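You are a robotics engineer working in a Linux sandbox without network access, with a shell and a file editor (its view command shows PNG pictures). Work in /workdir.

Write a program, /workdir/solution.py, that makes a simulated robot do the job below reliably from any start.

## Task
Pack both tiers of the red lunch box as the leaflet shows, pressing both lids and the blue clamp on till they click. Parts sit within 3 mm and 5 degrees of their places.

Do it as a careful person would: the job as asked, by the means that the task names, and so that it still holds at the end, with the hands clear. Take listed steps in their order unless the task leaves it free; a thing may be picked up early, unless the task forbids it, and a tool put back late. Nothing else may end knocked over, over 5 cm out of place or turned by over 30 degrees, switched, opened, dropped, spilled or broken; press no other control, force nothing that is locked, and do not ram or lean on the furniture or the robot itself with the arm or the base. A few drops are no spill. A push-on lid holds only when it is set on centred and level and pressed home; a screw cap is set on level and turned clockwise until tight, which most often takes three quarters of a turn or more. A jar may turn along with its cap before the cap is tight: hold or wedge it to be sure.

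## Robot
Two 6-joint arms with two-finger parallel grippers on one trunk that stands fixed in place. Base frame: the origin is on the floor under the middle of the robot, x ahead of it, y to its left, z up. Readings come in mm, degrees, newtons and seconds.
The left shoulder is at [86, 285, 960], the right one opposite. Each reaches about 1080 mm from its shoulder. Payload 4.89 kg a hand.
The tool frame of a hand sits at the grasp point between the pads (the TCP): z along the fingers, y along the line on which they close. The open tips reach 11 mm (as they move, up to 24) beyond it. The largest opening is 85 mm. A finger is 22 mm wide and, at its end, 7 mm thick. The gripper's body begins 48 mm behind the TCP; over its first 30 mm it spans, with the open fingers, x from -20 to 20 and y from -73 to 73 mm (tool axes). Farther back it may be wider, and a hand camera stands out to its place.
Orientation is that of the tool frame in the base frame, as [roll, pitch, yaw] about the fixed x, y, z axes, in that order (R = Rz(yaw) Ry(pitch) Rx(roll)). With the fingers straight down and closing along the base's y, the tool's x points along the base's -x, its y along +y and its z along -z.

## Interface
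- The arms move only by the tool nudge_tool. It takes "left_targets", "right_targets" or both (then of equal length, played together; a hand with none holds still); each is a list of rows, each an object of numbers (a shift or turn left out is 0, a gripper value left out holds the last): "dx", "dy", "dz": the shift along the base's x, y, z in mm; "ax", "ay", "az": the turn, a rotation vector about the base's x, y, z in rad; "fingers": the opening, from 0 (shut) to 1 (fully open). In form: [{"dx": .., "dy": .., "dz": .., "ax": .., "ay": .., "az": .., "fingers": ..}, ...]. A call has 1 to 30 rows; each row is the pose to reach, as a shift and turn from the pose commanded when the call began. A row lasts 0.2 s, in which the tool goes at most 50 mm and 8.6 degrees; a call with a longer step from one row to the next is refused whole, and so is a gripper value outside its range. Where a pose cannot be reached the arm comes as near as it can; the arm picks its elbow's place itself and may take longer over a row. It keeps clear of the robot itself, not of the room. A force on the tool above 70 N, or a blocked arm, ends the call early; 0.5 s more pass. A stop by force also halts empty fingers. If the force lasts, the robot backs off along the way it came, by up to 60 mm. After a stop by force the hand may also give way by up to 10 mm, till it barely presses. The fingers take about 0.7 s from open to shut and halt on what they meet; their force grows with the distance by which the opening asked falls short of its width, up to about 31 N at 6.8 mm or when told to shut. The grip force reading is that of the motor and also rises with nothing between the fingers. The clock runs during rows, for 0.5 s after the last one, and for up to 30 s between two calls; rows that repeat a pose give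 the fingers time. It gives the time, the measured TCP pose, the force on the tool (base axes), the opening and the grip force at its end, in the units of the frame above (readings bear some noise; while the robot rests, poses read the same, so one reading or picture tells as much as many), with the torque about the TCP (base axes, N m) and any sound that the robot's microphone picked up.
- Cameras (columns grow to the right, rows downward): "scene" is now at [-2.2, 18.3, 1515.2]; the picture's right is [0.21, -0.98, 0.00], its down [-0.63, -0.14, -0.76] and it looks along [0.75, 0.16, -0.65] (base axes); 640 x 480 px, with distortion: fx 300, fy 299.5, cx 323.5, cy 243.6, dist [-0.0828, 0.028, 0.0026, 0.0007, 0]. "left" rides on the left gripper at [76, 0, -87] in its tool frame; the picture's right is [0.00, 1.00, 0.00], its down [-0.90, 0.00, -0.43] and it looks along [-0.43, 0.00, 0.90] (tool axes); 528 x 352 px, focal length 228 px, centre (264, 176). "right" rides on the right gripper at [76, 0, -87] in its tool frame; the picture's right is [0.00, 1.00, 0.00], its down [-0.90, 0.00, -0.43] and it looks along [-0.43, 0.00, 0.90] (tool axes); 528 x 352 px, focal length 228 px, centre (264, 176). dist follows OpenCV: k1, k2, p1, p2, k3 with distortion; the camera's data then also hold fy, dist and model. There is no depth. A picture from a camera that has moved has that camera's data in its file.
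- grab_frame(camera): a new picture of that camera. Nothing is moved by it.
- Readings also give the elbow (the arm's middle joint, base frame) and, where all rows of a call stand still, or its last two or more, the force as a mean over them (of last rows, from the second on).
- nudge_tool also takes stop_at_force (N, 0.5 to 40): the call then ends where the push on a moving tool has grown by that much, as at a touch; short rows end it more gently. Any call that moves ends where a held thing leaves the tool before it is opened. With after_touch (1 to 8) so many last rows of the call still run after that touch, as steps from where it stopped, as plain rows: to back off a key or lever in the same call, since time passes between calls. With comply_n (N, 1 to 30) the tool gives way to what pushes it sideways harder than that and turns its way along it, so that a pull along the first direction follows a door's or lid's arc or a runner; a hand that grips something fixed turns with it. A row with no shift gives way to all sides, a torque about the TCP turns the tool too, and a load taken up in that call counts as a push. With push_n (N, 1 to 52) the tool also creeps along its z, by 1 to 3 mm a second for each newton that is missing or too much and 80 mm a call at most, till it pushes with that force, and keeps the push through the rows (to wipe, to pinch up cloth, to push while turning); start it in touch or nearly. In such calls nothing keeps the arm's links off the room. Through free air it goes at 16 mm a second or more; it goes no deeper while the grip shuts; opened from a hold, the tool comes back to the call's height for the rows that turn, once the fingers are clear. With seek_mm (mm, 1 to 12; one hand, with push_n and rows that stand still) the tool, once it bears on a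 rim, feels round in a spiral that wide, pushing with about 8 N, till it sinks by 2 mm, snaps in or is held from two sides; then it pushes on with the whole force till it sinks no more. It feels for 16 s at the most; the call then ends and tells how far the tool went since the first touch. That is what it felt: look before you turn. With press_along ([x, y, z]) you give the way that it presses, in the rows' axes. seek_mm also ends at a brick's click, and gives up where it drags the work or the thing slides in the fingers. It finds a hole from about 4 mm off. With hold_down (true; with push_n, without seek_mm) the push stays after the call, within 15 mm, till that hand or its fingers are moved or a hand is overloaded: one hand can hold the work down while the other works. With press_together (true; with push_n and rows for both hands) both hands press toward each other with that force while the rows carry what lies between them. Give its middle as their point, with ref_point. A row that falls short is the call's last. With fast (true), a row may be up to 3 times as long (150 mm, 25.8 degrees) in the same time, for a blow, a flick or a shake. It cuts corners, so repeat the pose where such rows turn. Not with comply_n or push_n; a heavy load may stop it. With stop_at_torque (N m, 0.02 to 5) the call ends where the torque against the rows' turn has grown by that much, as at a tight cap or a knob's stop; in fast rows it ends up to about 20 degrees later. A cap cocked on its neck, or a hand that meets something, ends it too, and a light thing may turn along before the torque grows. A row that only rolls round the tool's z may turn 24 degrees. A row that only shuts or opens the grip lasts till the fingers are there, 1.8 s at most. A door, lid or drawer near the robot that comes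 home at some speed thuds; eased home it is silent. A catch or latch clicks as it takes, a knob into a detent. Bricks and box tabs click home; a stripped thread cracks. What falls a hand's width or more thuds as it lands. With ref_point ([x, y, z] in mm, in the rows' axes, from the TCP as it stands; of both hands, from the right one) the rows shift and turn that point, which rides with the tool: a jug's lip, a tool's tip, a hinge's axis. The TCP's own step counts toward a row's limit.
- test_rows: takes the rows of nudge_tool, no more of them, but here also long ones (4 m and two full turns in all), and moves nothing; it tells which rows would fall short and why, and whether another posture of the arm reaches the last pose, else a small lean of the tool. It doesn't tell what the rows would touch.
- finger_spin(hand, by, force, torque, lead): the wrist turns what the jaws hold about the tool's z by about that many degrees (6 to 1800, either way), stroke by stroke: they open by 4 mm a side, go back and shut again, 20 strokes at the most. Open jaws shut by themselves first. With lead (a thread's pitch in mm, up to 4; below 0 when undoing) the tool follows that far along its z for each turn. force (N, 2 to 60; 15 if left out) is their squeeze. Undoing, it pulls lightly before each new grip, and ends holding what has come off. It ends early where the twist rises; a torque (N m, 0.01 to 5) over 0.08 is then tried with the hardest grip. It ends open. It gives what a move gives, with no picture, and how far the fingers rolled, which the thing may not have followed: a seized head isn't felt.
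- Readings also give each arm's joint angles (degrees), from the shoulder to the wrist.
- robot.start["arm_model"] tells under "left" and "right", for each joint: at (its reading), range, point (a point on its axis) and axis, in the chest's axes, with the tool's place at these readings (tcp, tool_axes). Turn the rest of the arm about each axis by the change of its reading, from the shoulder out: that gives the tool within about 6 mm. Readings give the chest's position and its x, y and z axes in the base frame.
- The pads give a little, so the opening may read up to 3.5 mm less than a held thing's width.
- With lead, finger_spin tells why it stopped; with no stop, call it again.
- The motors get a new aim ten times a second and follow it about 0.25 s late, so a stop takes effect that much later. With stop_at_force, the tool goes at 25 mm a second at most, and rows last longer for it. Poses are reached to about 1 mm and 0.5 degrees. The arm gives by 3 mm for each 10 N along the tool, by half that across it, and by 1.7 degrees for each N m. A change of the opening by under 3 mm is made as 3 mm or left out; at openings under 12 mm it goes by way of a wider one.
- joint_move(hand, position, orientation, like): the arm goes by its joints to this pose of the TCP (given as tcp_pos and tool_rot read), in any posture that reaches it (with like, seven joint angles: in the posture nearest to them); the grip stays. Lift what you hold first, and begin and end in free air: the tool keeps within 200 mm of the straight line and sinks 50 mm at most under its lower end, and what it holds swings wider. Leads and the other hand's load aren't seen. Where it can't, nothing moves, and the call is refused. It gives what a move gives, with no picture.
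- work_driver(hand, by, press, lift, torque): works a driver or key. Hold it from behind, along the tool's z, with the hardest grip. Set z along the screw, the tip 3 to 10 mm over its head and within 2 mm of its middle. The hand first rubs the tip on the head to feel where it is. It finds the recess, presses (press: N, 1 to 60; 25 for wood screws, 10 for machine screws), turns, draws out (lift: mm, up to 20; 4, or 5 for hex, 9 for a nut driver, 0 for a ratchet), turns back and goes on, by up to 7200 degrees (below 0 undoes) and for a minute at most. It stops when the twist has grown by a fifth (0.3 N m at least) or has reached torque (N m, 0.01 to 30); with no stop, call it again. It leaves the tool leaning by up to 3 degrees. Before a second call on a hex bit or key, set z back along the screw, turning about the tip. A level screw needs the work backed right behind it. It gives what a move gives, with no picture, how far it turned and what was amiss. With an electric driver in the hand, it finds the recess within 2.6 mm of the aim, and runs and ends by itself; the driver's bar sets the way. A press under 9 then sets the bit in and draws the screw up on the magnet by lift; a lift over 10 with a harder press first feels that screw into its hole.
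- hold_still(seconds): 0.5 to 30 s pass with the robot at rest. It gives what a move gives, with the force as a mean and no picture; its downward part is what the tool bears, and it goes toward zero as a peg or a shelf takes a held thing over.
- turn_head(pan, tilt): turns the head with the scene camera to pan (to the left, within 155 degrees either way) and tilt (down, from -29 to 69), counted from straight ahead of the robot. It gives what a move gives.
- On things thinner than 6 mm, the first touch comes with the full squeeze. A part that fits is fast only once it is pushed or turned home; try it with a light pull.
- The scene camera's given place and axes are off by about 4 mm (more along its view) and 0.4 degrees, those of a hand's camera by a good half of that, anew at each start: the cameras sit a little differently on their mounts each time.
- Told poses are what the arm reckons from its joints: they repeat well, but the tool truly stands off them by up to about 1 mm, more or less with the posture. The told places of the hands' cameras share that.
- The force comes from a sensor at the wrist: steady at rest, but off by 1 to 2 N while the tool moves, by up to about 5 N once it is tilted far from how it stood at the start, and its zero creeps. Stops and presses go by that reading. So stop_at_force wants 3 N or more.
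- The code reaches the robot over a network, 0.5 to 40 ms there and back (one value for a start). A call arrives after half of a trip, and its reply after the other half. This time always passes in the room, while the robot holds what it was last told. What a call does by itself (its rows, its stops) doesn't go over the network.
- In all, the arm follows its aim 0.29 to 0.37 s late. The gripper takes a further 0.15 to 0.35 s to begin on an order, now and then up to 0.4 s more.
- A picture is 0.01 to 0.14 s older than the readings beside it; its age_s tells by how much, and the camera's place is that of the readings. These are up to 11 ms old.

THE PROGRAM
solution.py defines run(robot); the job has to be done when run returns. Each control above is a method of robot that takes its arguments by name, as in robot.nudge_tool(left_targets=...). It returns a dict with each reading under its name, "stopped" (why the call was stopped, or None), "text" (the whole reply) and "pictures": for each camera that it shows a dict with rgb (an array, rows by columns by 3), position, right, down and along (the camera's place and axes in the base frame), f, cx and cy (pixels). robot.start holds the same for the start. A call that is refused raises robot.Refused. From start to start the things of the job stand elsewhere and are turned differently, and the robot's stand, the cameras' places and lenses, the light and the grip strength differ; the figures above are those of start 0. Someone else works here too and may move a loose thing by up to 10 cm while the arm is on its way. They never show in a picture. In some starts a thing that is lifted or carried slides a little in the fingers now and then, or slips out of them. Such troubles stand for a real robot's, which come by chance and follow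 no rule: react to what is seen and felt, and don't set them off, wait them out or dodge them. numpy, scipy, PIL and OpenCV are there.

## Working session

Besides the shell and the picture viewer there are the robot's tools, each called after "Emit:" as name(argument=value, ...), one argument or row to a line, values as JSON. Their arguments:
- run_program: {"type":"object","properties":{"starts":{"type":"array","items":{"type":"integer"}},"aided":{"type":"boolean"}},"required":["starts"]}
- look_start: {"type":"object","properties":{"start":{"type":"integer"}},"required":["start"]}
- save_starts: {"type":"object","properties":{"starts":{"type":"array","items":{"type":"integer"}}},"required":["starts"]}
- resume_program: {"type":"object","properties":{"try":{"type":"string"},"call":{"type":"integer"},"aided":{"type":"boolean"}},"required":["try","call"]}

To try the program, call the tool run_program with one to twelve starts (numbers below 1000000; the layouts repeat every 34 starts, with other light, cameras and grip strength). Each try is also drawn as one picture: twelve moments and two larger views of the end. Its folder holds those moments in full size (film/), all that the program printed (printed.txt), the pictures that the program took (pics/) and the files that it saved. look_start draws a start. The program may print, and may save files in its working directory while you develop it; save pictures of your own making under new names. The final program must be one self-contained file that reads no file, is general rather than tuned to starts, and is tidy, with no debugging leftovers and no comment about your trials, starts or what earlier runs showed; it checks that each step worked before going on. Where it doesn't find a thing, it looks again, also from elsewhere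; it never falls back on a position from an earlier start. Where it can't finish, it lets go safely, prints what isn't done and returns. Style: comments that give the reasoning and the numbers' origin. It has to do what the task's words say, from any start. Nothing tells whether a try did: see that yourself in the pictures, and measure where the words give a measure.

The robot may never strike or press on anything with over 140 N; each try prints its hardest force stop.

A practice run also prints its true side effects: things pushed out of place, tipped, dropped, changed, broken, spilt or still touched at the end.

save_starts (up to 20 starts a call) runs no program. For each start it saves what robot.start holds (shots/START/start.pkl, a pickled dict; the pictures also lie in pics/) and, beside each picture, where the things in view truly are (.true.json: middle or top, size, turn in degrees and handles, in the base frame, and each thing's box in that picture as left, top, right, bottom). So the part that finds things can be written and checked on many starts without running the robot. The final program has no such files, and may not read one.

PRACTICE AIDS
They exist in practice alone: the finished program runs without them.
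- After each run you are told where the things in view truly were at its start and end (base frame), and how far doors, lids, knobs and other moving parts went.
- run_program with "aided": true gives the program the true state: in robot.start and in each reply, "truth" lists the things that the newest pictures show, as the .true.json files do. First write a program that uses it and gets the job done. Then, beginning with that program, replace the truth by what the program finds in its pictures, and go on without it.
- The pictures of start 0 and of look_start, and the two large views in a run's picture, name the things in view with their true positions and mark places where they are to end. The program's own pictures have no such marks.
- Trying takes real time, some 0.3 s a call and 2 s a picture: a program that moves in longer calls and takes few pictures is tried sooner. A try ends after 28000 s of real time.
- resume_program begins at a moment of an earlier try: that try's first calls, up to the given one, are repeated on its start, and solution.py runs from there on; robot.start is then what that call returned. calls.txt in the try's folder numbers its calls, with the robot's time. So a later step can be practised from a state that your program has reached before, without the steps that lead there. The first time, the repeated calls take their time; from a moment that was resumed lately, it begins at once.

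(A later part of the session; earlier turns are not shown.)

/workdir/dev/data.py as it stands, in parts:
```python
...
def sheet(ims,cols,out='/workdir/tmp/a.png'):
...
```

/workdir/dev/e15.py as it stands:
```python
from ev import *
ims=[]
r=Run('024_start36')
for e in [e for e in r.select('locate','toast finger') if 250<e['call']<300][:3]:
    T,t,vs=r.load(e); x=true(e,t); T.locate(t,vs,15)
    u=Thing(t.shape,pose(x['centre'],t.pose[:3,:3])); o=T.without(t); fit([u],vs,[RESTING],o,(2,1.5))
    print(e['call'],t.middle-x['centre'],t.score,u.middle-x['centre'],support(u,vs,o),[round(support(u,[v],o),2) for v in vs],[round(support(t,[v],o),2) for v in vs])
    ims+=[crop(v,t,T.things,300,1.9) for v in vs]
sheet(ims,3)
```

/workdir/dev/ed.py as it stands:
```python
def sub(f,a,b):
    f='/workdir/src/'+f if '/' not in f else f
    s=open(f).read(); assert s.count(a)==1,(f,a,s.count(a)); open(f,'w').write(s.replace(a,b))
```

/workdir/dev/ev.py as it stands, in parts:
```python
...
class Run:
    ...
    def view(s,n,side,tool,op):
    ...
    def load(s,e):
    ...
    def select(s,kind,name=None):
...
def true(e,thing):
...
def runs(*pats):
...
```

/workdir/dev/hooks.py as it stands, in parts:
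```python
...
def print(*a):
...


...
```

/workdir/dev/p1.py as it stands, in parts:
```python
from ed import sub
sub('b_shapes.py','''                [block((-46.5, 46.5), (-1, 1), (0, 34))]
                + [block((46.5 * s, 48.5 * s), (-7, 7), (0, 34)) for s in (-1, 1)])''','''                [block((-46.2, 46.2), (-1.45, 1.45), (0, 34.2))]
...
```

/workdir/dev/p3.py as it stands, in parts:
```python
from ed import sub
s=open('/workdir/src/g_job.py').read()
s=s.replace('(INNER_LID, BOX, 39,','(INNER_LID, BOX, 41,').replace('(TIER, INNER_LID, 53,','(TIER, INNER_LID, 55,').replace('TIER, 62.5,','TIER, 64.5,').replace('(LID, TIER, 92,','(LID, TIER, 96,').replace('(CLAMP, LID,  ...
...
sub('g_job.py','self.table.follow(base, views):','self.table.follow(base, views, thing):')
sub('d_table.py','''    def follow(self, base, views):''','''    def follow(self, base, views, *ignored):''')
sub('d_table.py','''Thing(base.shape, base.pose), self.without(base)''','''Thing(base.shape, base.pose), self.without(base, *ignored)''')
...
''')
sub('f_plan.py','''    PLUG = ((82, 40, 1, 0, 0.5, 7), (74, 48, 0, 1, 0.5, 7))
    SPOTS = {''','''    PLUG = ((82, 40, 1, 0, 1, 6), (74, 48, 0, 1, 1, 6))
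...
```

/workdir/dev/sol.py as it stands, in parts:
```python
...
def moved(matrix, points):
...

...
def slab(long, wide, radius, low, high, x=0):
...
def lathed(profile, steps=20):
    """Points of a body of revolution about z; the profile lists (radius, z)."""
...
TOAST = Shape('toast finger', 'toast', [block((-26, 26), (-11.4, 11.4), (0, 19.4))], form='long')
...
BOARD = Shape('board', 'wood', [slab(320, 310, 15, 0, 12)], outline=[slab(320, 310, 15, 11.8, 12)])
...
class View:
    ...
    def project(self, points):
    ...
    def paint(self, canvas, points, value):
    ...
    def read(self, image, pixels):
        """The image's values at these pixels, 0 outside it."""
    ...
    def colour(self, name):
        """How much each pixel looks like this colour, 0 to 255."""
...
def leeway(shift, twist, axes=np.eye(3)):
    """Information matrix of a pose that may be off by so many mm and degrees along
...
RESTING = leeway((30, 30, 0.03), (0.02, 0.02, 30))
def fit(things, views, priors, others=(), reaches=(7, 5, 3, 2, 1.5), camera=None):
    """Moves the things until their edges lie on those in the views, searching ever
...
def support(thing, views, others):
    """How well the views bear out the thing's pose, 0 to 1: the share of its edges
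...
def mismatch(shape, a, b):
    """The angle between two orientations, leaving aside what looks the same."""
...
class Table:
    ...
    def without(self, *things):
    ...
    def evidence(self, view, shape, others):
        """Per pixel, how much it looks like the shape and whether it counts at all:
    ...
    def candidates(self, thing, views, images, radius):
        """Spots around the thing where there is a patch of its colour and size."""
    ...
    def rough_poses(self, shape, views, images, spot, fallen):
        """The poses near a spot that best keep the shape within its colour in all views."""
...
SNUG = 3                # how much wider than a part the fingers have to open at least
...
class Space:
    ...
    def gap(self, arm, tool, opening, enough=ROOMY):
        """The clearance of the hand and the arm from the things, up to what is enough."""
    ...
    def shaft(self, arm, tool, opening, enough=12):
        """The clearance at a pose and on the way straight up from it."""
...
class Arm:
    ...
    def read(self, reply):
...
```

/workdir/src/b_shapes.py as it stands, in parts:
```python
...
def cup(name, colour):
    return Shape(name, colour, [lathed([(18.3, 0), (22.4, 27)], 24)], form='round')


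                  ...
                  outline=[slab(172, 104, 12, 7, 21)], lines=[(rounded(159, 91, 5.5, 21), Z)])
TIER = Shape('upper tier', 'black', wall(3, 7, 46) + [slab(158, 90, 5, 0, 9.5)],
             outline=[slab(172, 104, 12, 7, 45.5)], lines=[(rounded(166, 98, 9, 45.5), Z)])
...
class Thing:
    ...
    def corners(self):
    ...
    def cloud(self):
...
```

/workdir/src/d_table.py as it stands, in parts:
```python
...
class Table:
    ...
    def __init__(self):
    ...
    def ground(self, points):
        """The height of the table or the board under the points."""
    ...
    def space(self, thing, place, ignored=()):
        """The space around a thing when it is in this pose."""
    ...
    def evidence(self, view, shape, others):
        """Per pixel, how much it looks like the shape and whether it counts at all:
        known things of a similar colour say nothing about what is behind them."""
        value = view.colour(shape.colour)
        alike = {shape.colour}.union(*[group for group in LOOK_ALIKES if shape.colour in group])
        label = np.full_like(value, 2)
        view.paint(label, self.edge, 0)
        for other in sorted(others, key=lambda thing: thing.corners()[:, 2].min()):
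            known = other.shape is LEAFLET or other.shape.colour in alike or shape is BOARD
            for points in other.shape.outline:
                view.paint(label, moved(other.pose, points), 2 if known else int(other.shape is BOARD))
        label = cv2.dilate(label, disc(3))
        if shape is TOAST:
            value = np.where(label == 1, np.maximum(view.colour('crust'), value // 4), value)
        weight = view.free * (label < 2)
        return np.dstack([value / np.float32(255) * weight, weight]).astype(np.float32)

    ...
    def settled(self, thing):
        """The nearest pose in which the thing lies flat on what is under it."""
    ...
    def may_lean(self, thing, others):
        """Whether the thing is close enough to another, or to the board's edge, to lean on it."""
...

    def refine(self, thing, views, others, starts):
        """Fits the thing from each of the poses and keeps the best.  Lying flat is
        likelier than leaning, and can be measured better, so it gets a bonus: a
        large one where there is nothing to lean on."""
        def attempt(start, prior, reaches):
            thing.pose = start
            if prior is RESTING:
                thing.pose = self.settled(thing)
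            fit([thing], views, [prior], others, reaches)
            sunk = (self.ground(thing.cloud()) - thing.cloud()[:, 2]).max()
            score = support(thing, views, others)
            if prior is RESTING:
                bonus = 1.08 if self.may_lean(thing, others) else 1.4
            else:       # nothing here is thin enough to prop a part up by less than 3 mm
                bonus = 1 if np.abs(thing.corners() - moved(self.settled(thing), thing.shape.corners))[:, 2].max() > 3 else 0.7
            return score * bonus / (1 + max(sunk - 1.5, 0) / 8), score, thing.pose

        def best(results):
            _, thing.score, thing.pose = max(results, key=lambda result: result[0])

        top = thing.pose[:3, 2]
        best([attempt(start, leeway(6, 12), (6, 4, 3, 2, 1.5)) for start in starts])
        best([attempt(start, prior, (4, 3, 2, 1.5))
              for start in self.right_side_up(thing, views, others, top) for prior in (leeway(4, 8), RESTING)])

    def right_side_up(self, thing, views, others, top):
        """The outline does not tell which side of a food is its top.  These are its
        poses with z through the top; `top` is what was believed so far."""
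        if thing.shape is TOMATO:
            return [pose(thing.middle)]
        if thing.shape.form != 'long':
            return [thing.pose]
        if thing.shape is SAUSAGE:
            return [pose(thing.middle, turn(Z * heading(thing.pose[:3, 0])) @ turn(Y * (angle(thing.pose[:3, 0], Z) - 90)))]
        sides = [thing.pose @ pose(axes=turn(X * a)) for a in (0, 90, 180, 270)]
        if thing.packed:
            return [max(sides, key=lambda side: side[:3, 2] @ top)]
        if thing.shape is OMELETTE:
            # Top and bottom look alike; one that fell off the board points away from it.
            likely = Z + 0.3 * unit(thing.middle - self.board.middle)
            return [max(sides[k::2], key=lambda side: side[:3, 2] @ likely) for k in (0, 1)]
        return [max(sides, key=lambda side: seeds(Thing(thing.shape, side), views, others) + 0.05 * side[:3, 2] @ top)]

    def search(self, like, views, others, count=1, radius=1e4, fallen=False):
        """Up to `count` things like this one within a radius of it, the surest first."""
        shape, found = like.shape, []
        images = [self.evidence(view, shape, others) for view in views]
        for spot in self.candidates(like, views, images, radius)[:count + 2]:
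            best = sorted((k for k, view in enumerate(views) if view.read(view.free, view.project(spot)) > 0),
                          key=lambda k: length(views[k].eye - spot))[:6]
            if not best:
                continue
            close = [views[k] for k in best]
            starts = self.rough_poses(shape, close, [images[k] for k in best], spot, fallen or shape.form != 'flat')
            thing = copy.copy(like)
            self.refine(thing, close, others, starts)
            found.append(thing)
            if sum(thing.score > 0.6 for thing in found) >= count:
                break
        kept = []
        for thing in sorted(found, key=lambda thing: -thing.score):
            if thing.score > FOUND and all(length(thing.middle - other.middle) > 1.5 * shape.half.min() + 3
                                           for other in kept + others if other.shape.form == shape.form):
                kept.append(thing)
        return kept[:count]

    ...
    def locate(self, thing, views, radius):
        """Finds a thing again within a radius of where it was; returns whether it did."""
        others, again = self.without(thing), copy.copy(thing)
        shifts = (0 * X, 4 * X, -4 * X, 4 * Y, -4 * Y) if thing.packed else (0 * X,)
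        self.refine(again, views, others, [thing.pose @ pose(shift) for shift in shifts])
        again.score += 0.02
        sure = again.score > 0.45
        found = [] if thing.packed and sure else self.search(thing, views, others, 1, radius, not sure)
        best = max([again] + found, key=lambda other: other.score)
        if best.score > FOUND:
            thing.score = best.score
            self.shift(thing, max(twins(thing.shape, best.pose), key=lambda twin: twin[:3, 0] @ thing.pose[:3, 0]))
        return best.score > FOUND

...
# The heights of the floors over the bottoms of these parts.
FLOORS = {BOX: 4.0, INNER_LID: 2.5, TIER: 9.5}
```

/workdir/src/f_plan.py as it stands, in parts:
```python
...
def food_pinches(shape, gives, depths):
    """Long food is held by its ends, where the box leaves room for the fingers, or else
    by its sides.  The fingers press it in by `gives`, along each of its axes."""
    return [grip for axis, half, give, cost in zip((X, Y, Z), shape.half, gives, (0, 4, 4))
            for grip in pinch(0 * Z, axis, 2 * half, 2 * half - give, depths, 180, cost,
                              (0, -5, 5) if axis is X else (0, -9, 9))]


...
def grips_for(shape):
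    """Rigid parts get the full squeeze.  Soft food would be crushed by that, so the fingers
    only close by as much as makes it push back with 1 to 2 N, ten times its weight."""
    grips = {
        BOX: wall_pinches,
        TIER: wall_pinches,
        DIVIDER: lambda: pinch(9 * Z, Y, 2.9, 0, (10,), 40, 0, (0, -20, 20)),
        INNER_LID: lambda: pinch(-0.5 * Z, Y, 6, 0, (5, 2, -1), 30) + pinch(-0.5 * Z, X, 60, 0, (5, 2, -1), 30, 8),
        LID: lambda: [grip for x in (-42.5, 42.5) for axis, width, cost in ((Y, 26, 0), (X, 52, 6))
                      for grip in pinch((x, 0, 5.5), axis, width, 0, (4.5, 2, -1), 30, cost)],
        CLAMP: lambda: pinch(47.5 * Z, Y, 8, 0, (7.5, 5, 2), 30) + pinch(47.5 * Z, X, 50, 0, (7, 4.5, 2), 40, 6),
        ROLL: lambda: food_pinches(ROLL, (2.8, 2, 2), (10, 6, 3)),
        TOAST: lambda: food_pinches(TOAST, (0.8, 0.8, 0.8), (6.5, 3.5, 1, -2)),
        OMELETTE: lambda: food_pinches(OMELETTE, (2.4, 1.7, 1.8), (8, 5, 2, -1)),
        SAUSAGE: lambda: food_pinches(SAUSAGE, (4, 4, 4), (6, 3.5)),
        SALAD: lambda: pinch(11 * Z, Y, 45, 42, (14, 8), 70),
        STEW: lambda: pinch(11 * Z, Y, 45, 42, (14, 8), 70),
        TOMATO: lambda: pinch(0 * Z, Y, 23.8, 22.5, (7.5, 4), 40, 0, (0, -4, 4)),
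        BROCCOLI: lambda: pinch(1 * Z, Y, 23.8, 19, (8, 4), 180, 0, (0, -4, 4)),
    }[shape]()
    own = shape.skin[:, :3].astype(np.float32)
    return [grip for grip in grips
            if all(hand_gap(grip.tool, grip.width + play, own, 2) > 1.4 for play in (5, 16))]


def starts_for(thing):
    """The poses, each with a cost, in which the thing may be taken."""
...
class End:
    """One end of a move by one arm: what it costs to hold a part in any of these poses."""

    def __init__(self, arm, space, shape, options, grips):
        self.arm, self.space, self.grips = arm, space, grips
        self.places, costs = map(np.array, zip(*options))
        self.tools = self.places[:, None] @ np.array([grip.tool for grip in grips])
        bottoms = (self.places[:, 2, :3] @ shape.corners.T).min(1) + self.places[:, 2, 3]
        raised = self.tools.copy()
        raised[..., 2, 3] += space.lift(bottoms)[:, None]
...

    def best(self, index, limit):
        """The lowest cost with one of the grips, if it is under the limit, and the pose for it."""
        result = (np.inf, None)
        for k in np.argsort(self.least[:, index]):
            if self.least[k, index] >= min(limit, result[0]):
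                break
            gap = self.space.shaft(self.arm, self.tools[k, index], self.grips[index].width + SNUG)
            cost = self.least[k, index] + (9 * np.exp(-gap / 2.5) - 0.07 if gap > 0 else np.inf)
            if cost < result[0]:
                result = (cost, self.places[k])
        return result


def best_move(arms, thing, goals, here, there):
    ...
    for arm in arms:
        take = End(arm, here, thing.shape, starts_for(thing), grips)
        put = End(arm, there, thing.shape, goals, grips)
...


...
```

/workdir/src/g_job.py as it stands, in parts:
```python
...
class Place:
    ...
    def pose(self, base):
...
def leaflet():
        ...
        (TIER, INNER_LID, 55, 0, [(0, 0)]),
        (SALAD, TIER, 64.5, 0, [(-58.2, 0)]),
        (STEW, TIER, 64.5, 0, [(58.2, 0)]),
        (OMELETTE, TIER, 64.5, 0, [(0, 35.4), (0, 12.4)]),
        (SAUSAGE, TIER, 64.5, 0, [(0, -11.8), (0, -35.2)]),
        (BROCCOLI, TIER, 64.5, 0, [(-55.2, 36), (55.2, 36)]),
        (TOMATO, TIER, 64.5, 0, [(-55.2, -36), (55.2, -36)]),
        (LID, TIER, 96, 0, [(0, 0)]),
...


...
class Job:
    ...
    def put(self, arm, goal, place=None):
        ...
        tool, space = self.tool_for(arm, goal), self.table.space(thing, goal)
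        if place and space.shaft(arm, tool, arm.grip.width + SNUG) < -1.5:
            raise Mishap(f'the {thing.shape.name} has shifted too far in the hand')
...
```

View /workdir/tmp/a.png

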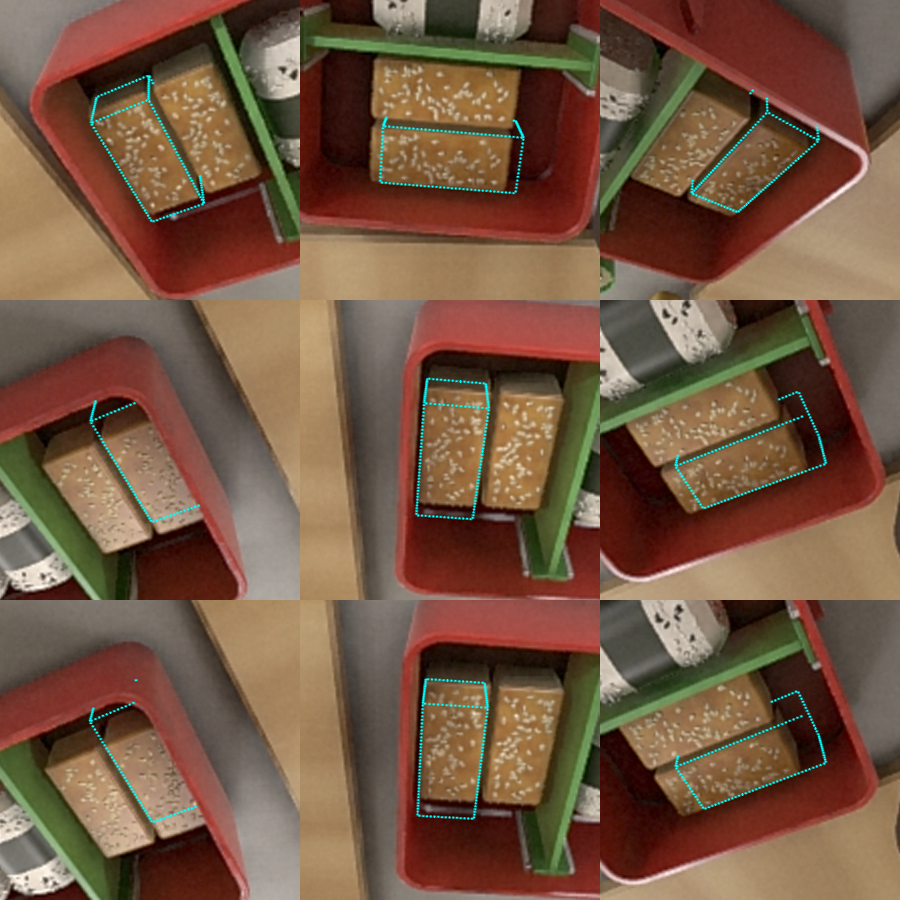

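```bash
cd /workdir/dev; cat > fx.py <<'EOF'
from ed import sub
f='d_table.py'
s=open('/workdir/src/'+f).read()
a=s.index("    def refine("); b=s.index("    def right_side_up(")
s=s[:a]+'''    def refine(self, thing, views, others, starts):
        """Fits the thing from each of the poses and keeps the best.  Lying flat is
        likelier than leaning, and can be measured better, so it gets a bonus: a
        large one where there is nothing to lean on."""
        def attempt(start, prior, reaches, if_flat):
            thing.pose = start
            if prior is RESTING:
                thing.pose = self.settled(thing)
            fit([thing], views, [prior], others, reaches)
            sunk = (self.ground(thing.cloud()) - thing.cloud()[:, 2]).max()
            score = support(thing, views, others)
            # Nothing here is thin enough to prop a part up by less than 3 mm.
            propped = np.abs(thing.corners() - moved(self.settled(thing), thing.shape.corners))[:, 2].max() > 3
            bonus = 1 if propped else if_flat * (1 if prior is not RESTING or self.may_lean(thing, others) else 1.3)
            return score * bonus / (1 + max(sunk - 1.5, 0) / 8), score, thing.pose

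        def best(results):
            _, thing.score, thing.pose = max(results, key=lambda result: result[0])

        top = thing.pose[:3, 2]
        best([attempt(start, leeway(6, 12), (6, 4, 3, 2, 1.5), 1.08) for start in starts])
        best([attempt(start, prior, (4, 3, 2, 1.5), bonus) for start in self.right_side_up(thing, views, others, top)
              for prior, bonus in ((leeway(4, 8), 0.7), (RESTING, 1.08))])

'''+s[b:]
open('/workdir/src/'+f,'w').write(s)
sub('b_shapes.py',"[lathed([(18.3, 0), (22.4, 27)], 24)], form='round')","[lathed([(18.8, 0), (23, 27)], 24)],        # with its flutes\n                 outline=[lathed([(18.3, 0), (22.4, 27)], 24)], form='round')")
f='f_plan.py'
sub(f,"def __init__(self, arm, space, shape, options, grips):\n        self.arm, self.space, self.grips = arm, space, grips","def __init__(self, arm, space, shape, options, grips, taking=False):\n        self.arm, self.space, self.grips, self.taking = arm, space, grips, taking")
sub(f,'''        result = (np.inf, None)
''','''        result, grip = (np.inf, None), self.grips[index]
        # The fingers need room to come down; in opening or closing they may just brush something.
        coming, after = (grip.width + SNUG, grip.ask or grip.width)[::1 if self.taking else -1]
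''')
sub(f,'''            gap = self.space.shaft(self.arm, self.tools[k, index], self.grips[index].width + SNUG)
            cost = self.least[k, index] + (9 * np.exp(-gap / 2.5) - 0.07 if gap > 0 else np.inf)
''','''            gap = self.space.shaft(self.arm, self.tools[k, index], coming)
            room = self.space.gap(self.arm, self.tools[k, index], after, 4) if gap > 0 else -9
            cost = self.least[k, index] + 9 * np.exp(-gap / 2.5) + 2 * np.exp(-room) - 0.11 if room > -1 else np.inf
''')
sub(f,"take = End(arm, here, thing.shape, starts_for(thing), grips)","take = End(arm, here, thing.shape, starts_for(thing), grips, taking=True)")
sub(f,"(0, -5, 5) if axis is X else","(0, -2.5, 2.5, -5, 5) if axis is X else")
sub(f,"(7.5, 4), 40, 0, (0, -4, 4))","(7.5, 4), 40, 0, (0, -2, 2, -4, 4))")
sub(f,"(8, 4), 180, 0, (0, -4, 4))","(8, 4), 180, 0, (0, -2, 2, -4, 4))")
f='g_job.py'
sub(f,"if place and space.shaft(arm, tool, arm.grip.width + SNUG) < -1.5:","if place and space.shaft(arm, tool, round(arm.opening)) < -1.5:")
for a in ("SALAD, TIER","STEW, TIER","OMELETTE, TIER","SAUSAGE, TIER","BROCCOLI, TIER","TOMATO, TIER"):
    sub(f,a+", 64.5",a+", 63.7")
sub('d_table.py',"TIER: 9.5}","TIER: 8.7}")
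sub('b_shapes.py',"slab(158, 90, 5, 0, 9.5)","slab(158, 90, 5, 0, 8.7)")
EOF
python fx.py; python e15.py; grep -h "let go" ../runs/024_start3[69]/log.txt | awk '{print $6}' | tr '\n' ' '; cat t7.py
```

```text
257 [ 0.6   0.14 -0.29] 0.7644188995071755 [0.58 0.24 0.  ] 0.7625805078924942 [np.float64(0.73), np.float64(0.79), np.float64(0.67)] [np.float64(0.71), np.float64(0.8), np.float64(0.62)]
272 [-0.13  0.28 -0.28] 0.7506324433730833 [-0.07  0.28  0.01] 0.7671483940855821 [np.float64(0.37), np.float64(0.75), np.float64(0.8)] [np.float64(0.35), np.float64(0.7), np.float64(0.78)]
287 [ 7.95 -0.49 -0.3 ] 0.6632031975551875 [0.37 0.17 0.01] 0.7436213678674376 [np.float64(0.39), np.float64(0.68), np.float64(0.8)] [np.float64(0.25), np.float64(0.7), np.float64(0.6)]
3.9 3.9 4.3 3.7 4.0 4.0 39.9 54.7 64.7 63.9 63.4 0.2 0.5 0.2 0.0 0.1 0.5 -0.1 -0.3 0.2 131.1 3.8 64.2 64.3 64.0 64.5 64.4 64.4 1.1 65.1 94.4 14.5 4.6 3.9 3.7 12.3 12.2 4.8 3.6 -0.6 3.8 39.7 54.3 64.3 63.9 64.1 63.8 12.2 63.5 64.6 12.3 12.1 12.0 63.8 0.6 0.1 0.5 0.6 0.2 64.9 0.5 0.3 -0.5 -0.3 0.3 0.9 0.6 -0.2 -0.1 -0.0 0.2 0.5 0.6 from t4 import *
import explib
class R: pass
def fake(s,W):
    r=R(); r.start=pickle.load(open('/workdir/shots/0/start.pkl','rb')); return r,[Arm(r,k,W) for k in ('left','right')]
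if __name__=='__main__':
    cams,vs,T,W=load(38); r,arms=fake(38,W); A=arms[1]
    for a in arms:
        print(posture(a.sign,a.tool)[:2],explib.ik(a.side,a.tool[:3,3],a.tool[:3,:3])['D'],r.start[a.side+'_joint angles'])
    print(A.camera.mount.round(3))
    print(A.viewpoint(np.array([700,0,1050]),30,25).round(2)); print(explib.look_pose('right',[700,0,1050],0,30,25))
    for t in W.things[2:]:
        t0=time.time(); a=arms[0] if t.middle[1]>0 else arms[1]; v=a.viewpoints(t,2,150+t.shape.radius)
        print(t.shape.name,t.middle.round(),round(time.time()-t0,2),[(round(heading(t.middle-(p@a.camera.mount)[:3,3])),round(angle(unit(t.middle-(p@a.camera.mount)[:3,3]),-Z)),round(angle(p[:3,2],-Z))) for p in v],round(heading(t.pose[:3,0])))
```

```bash
cd /workdir/dev; python - <<'EOF'
from ed import sub
sub('d_table.py',"""        sure = again.score > 0.45
        found = [] if thing.packed and sure else self.search(thing, views, others, 1, radius, not sure)
""","""        found = self.search(thing, views, others, 1, radius, fallen=again.score < 0.45)
""")
EOF
python e15.py | cut -c1-50; cat > e16.py <<'EOF'
from ev import *
ims=[]
r=Run('024_start41')
def raw(v,t,size,m):
    c=v.project(t.middle); h=t.shape.radius*m*v.focal/((t.middle-v.eye)@v.axes[2])+3; S=size/2/h
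    A=np.array([[S,0,size/2-c[0]*S],[0,S,size/2-c[1]*S]]); return cv2.warpAffine((255*(v.rgb/255.)**.7).astype(np.uint8),A,(size,size),flags=cv2.INTER_CUBIC)
if __name__=='__main__':
  for e in r.select('locate','divider')[0:4:2]:
    T,t,vs=r.load(e); T.locate(t,vs,15); ims+=[raw(v,t,450,1.05) for v in vs]
  sheet(ims,2)
EOF
python e16.py
```

```text
257 [ 0.6   0.14 -0.29] 0.7644188995071755 [0.58 0
272 [-0.13  0.28 -0.28] 0.7506324433730833 [-0.07 
287 [ 7.95 -0.49 -0.3 ] 0.6632031975551875 [0.37 0
```

View /workdir/tmp/a.png

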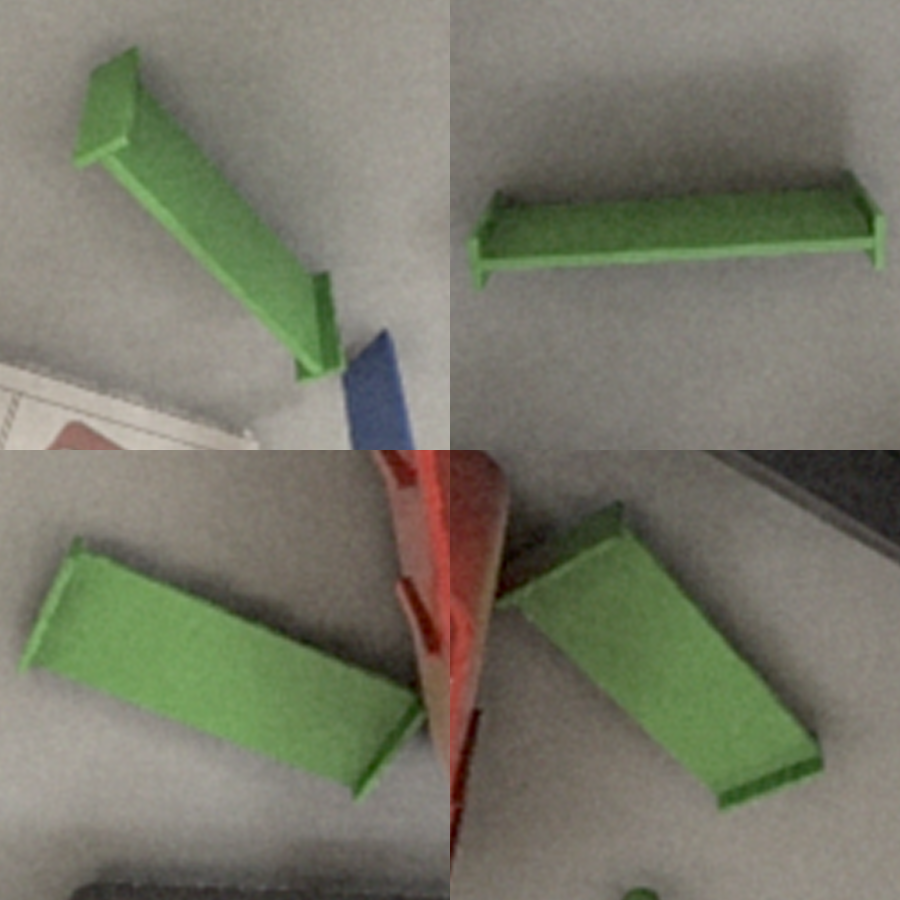

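```bash
cd /workdir/dev; cat > e17.py <<'EOF'
from ev import *
r=Run('024_start36')
e=[e for e in r.select('locate','toast finger') if e['call']==287][0]
T,t,vs=r.load(e); x=true(e,t); o=T.without(t)
images=[T.evidence(v,t.shape,o) for v in vs]
c=T.candidates(t,vs,images,15); print(c-x['centre'])
for spot in c[:2]:
    print([(p[:3,3]-x['centre'],round(mismatch(TOAST,p,t.pose))) for p in T.rough_poses(t.shape,vs,images,spot,True)])
print([(f.middle-x['centre'],f.score) for f in T.search(t,vs,o,1,15)])
sheet([np.dstack([i[...,0],i[...,1]*.5,v.colour('toast')/255*.7]).__mul__(255).astype(np.uint8) for i,v in zip(images,vs)]+[vs[1].rgb],2)
EOF
python e17.py
```

```text
[[ 0.   4.  -0.3]]
[(array([-7.5 ,  2.5 ,  1.43]), 76), (array([-4.5 ,  4.  ,  7.56]), 90), (array([6.  , 4.  , 3.72]), 44), (array([7.5, 4. , 4.2]), 17), (array([6.  , 2.5 , 6.88]), 82)]
[(array([ 4.92,  1.18, -0.3 ]), np.float64(0.48394977518961974))]
```

View /workdir/tmp/a.png

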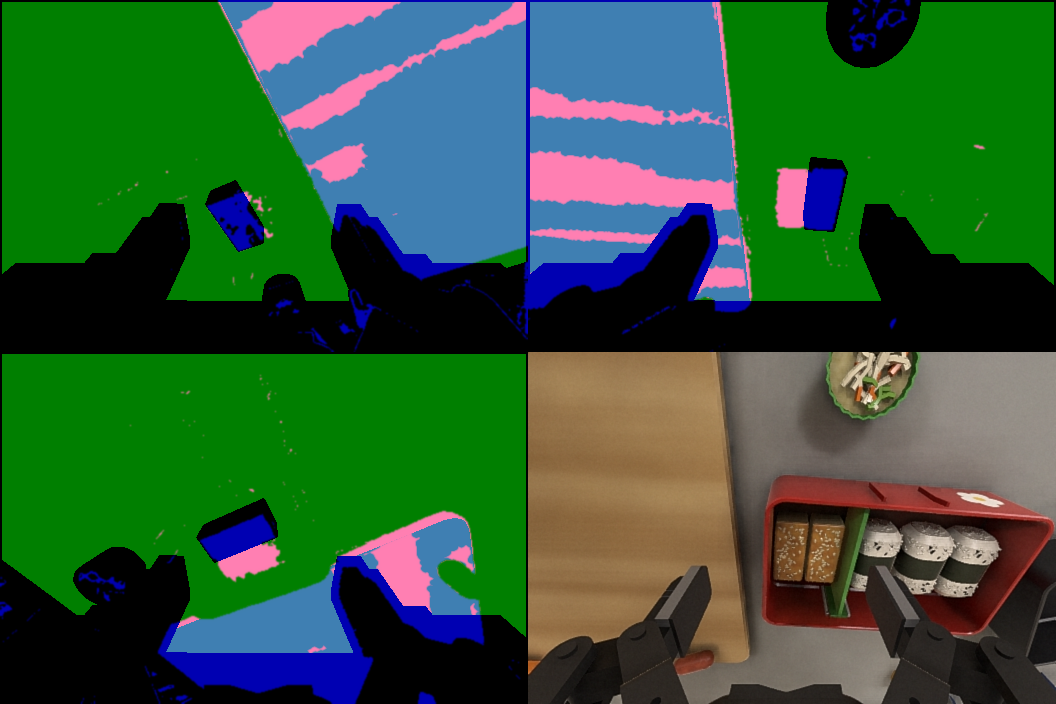

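```bash
cd /workdir/dev; python - <<'EOF'
from ed import sub
sub('d_table.py',"""            for points in other.shape.outline:
                view.paint(label, moved(other.pose, points), 2 if known else int(other.shape is BOARD))
""","""            for points in other.shape.outline:
                if other.shape in FLOORS:       # nor do its walls; only its opening shows anything
                    view.paint(label, moved(other.pose, points), 2)
                    points = points[points[:, 2] == points[:, 2].max()]
                view.paint(label, moved(other.pose, points), 2 if known else int(other.shape is BOARD))
""")
EOF
python e17.py; python lg.py 024_start36 761 800
```

```text
[[ 0.   4.  -0.3]]
[(array([-7.5 ,  2.5 ,  1.43]), 76), (array([-3.  ,  5.5 , 10.56]), 91), (array([-7.5,  2.5,  4.2]), 77), (array([6.  , 4.  , 3.72]), 44), (array([-7.5 ,  1.  , 10.05]), 78)]
[(array([-2.45,  6.15, -0.3 ]), np.float64(0.42323796327782115))]
== 024_start36
[761] locate omelette slice r15 True at [896. 168.6 742.1] s0.76 moved 0.8 err [ 0. -0.4 0.1] yaw 0.6 tilt 0/0 
[761] MOVE omelette slice left -> place c6.5 g0.8 w40 lean 0>0 tilt 0>0
[772] close w40.3 True 38.4/1.0 38.4/0.8
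[774] ! thud 
[776] in hand s0.54 shift [ 0. -0. 0.2] turn [0.2 0.9 0.2] opening 37.2 err [-22.9 2.9 50. ] yaw -0.0 tilt 1/0
[776] follow upper tier s0.79 moved [-0.4 0.2 0. ] 0.05 err [-0.1 -0. 0.2] yaw 0.1 tilt 0/0
[778] stop 17.4 above; F [-0.7 -0. 0.7] T [-4.6 70.6 0.3]
[779] >> Trying again: the omelette slice met something on its way down.
[783] let go at bottom 131.1 F [ 0.5 -0.3 -1. ] opening 37.2>37.2
[789] locate omelette slice r15 False at [787. 191.7 806.8] s0.54 moved 0.0 err [-22. 2.7 1.8] yaw 0.4 tilt 0/0 
[789] >> The omelette slice is not where it was; looking for it.
[795] locate omelette slice r160 True at [887.1 172.5 742.1] s0.80 moved 120.7 err [0.1 0.5 0.1] yaw -1.4 tilt 0/0 
[800] locate omelette slice r15 True at [887.1 171.8 742.1] s0.77 moved 0.7 err [ 0.1 -0.2 0.1] yaw -0.2 tilt 0/0 
[800] MOVE omelette slice left -> place c7.5 g1.4 w40 lean 10>10 tilt 0>0
```

```bash
cd /workdir/dev; python - <<'EOF'
from ed import sub
sub('d_table.py',"self.refine(thing, close, others, starts)","self.refine(thing, close, others, starts + [pose(spot, like.pose[:3, :3])])")
EOF
python e17.py | tail -1; cat > e16.py <<'EOF'
from ev import *
def raw(v,t,size,m):
    c=v.project(t.middle); h=t.shape.radius*m*v.focal/((t.middle-v.eye)@v.axes[2])+3; S=size/2/h
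    A=np.array([[S,0,size/2-c[0]*S],[0,S,size/2-c[1]*S]]); return cv2.warpAffine((255*(v.rgb/255.)**.6).astype(np.uint8),A,(size,size),flags=cv2.INTER_CUBIC)
if __name__=='__main__':
  ims=[]
  for r in runs('024_start3'):
    E=r.select('locate','broccoli')
    for e in (E[:2]+E[-3:] if '39' in r.name else E[:4]):
        T,t,vs=r.load(e); T.locate(t,vs,15); ims+=[raw(v,t,200,1.3) for v in vs][:3]
  sheet(ims,6)
EOF
python e16.py
```

```text
[(array([ 0.52,  3.13, -0.29]), np.float64(0.5954911620419253))]
```

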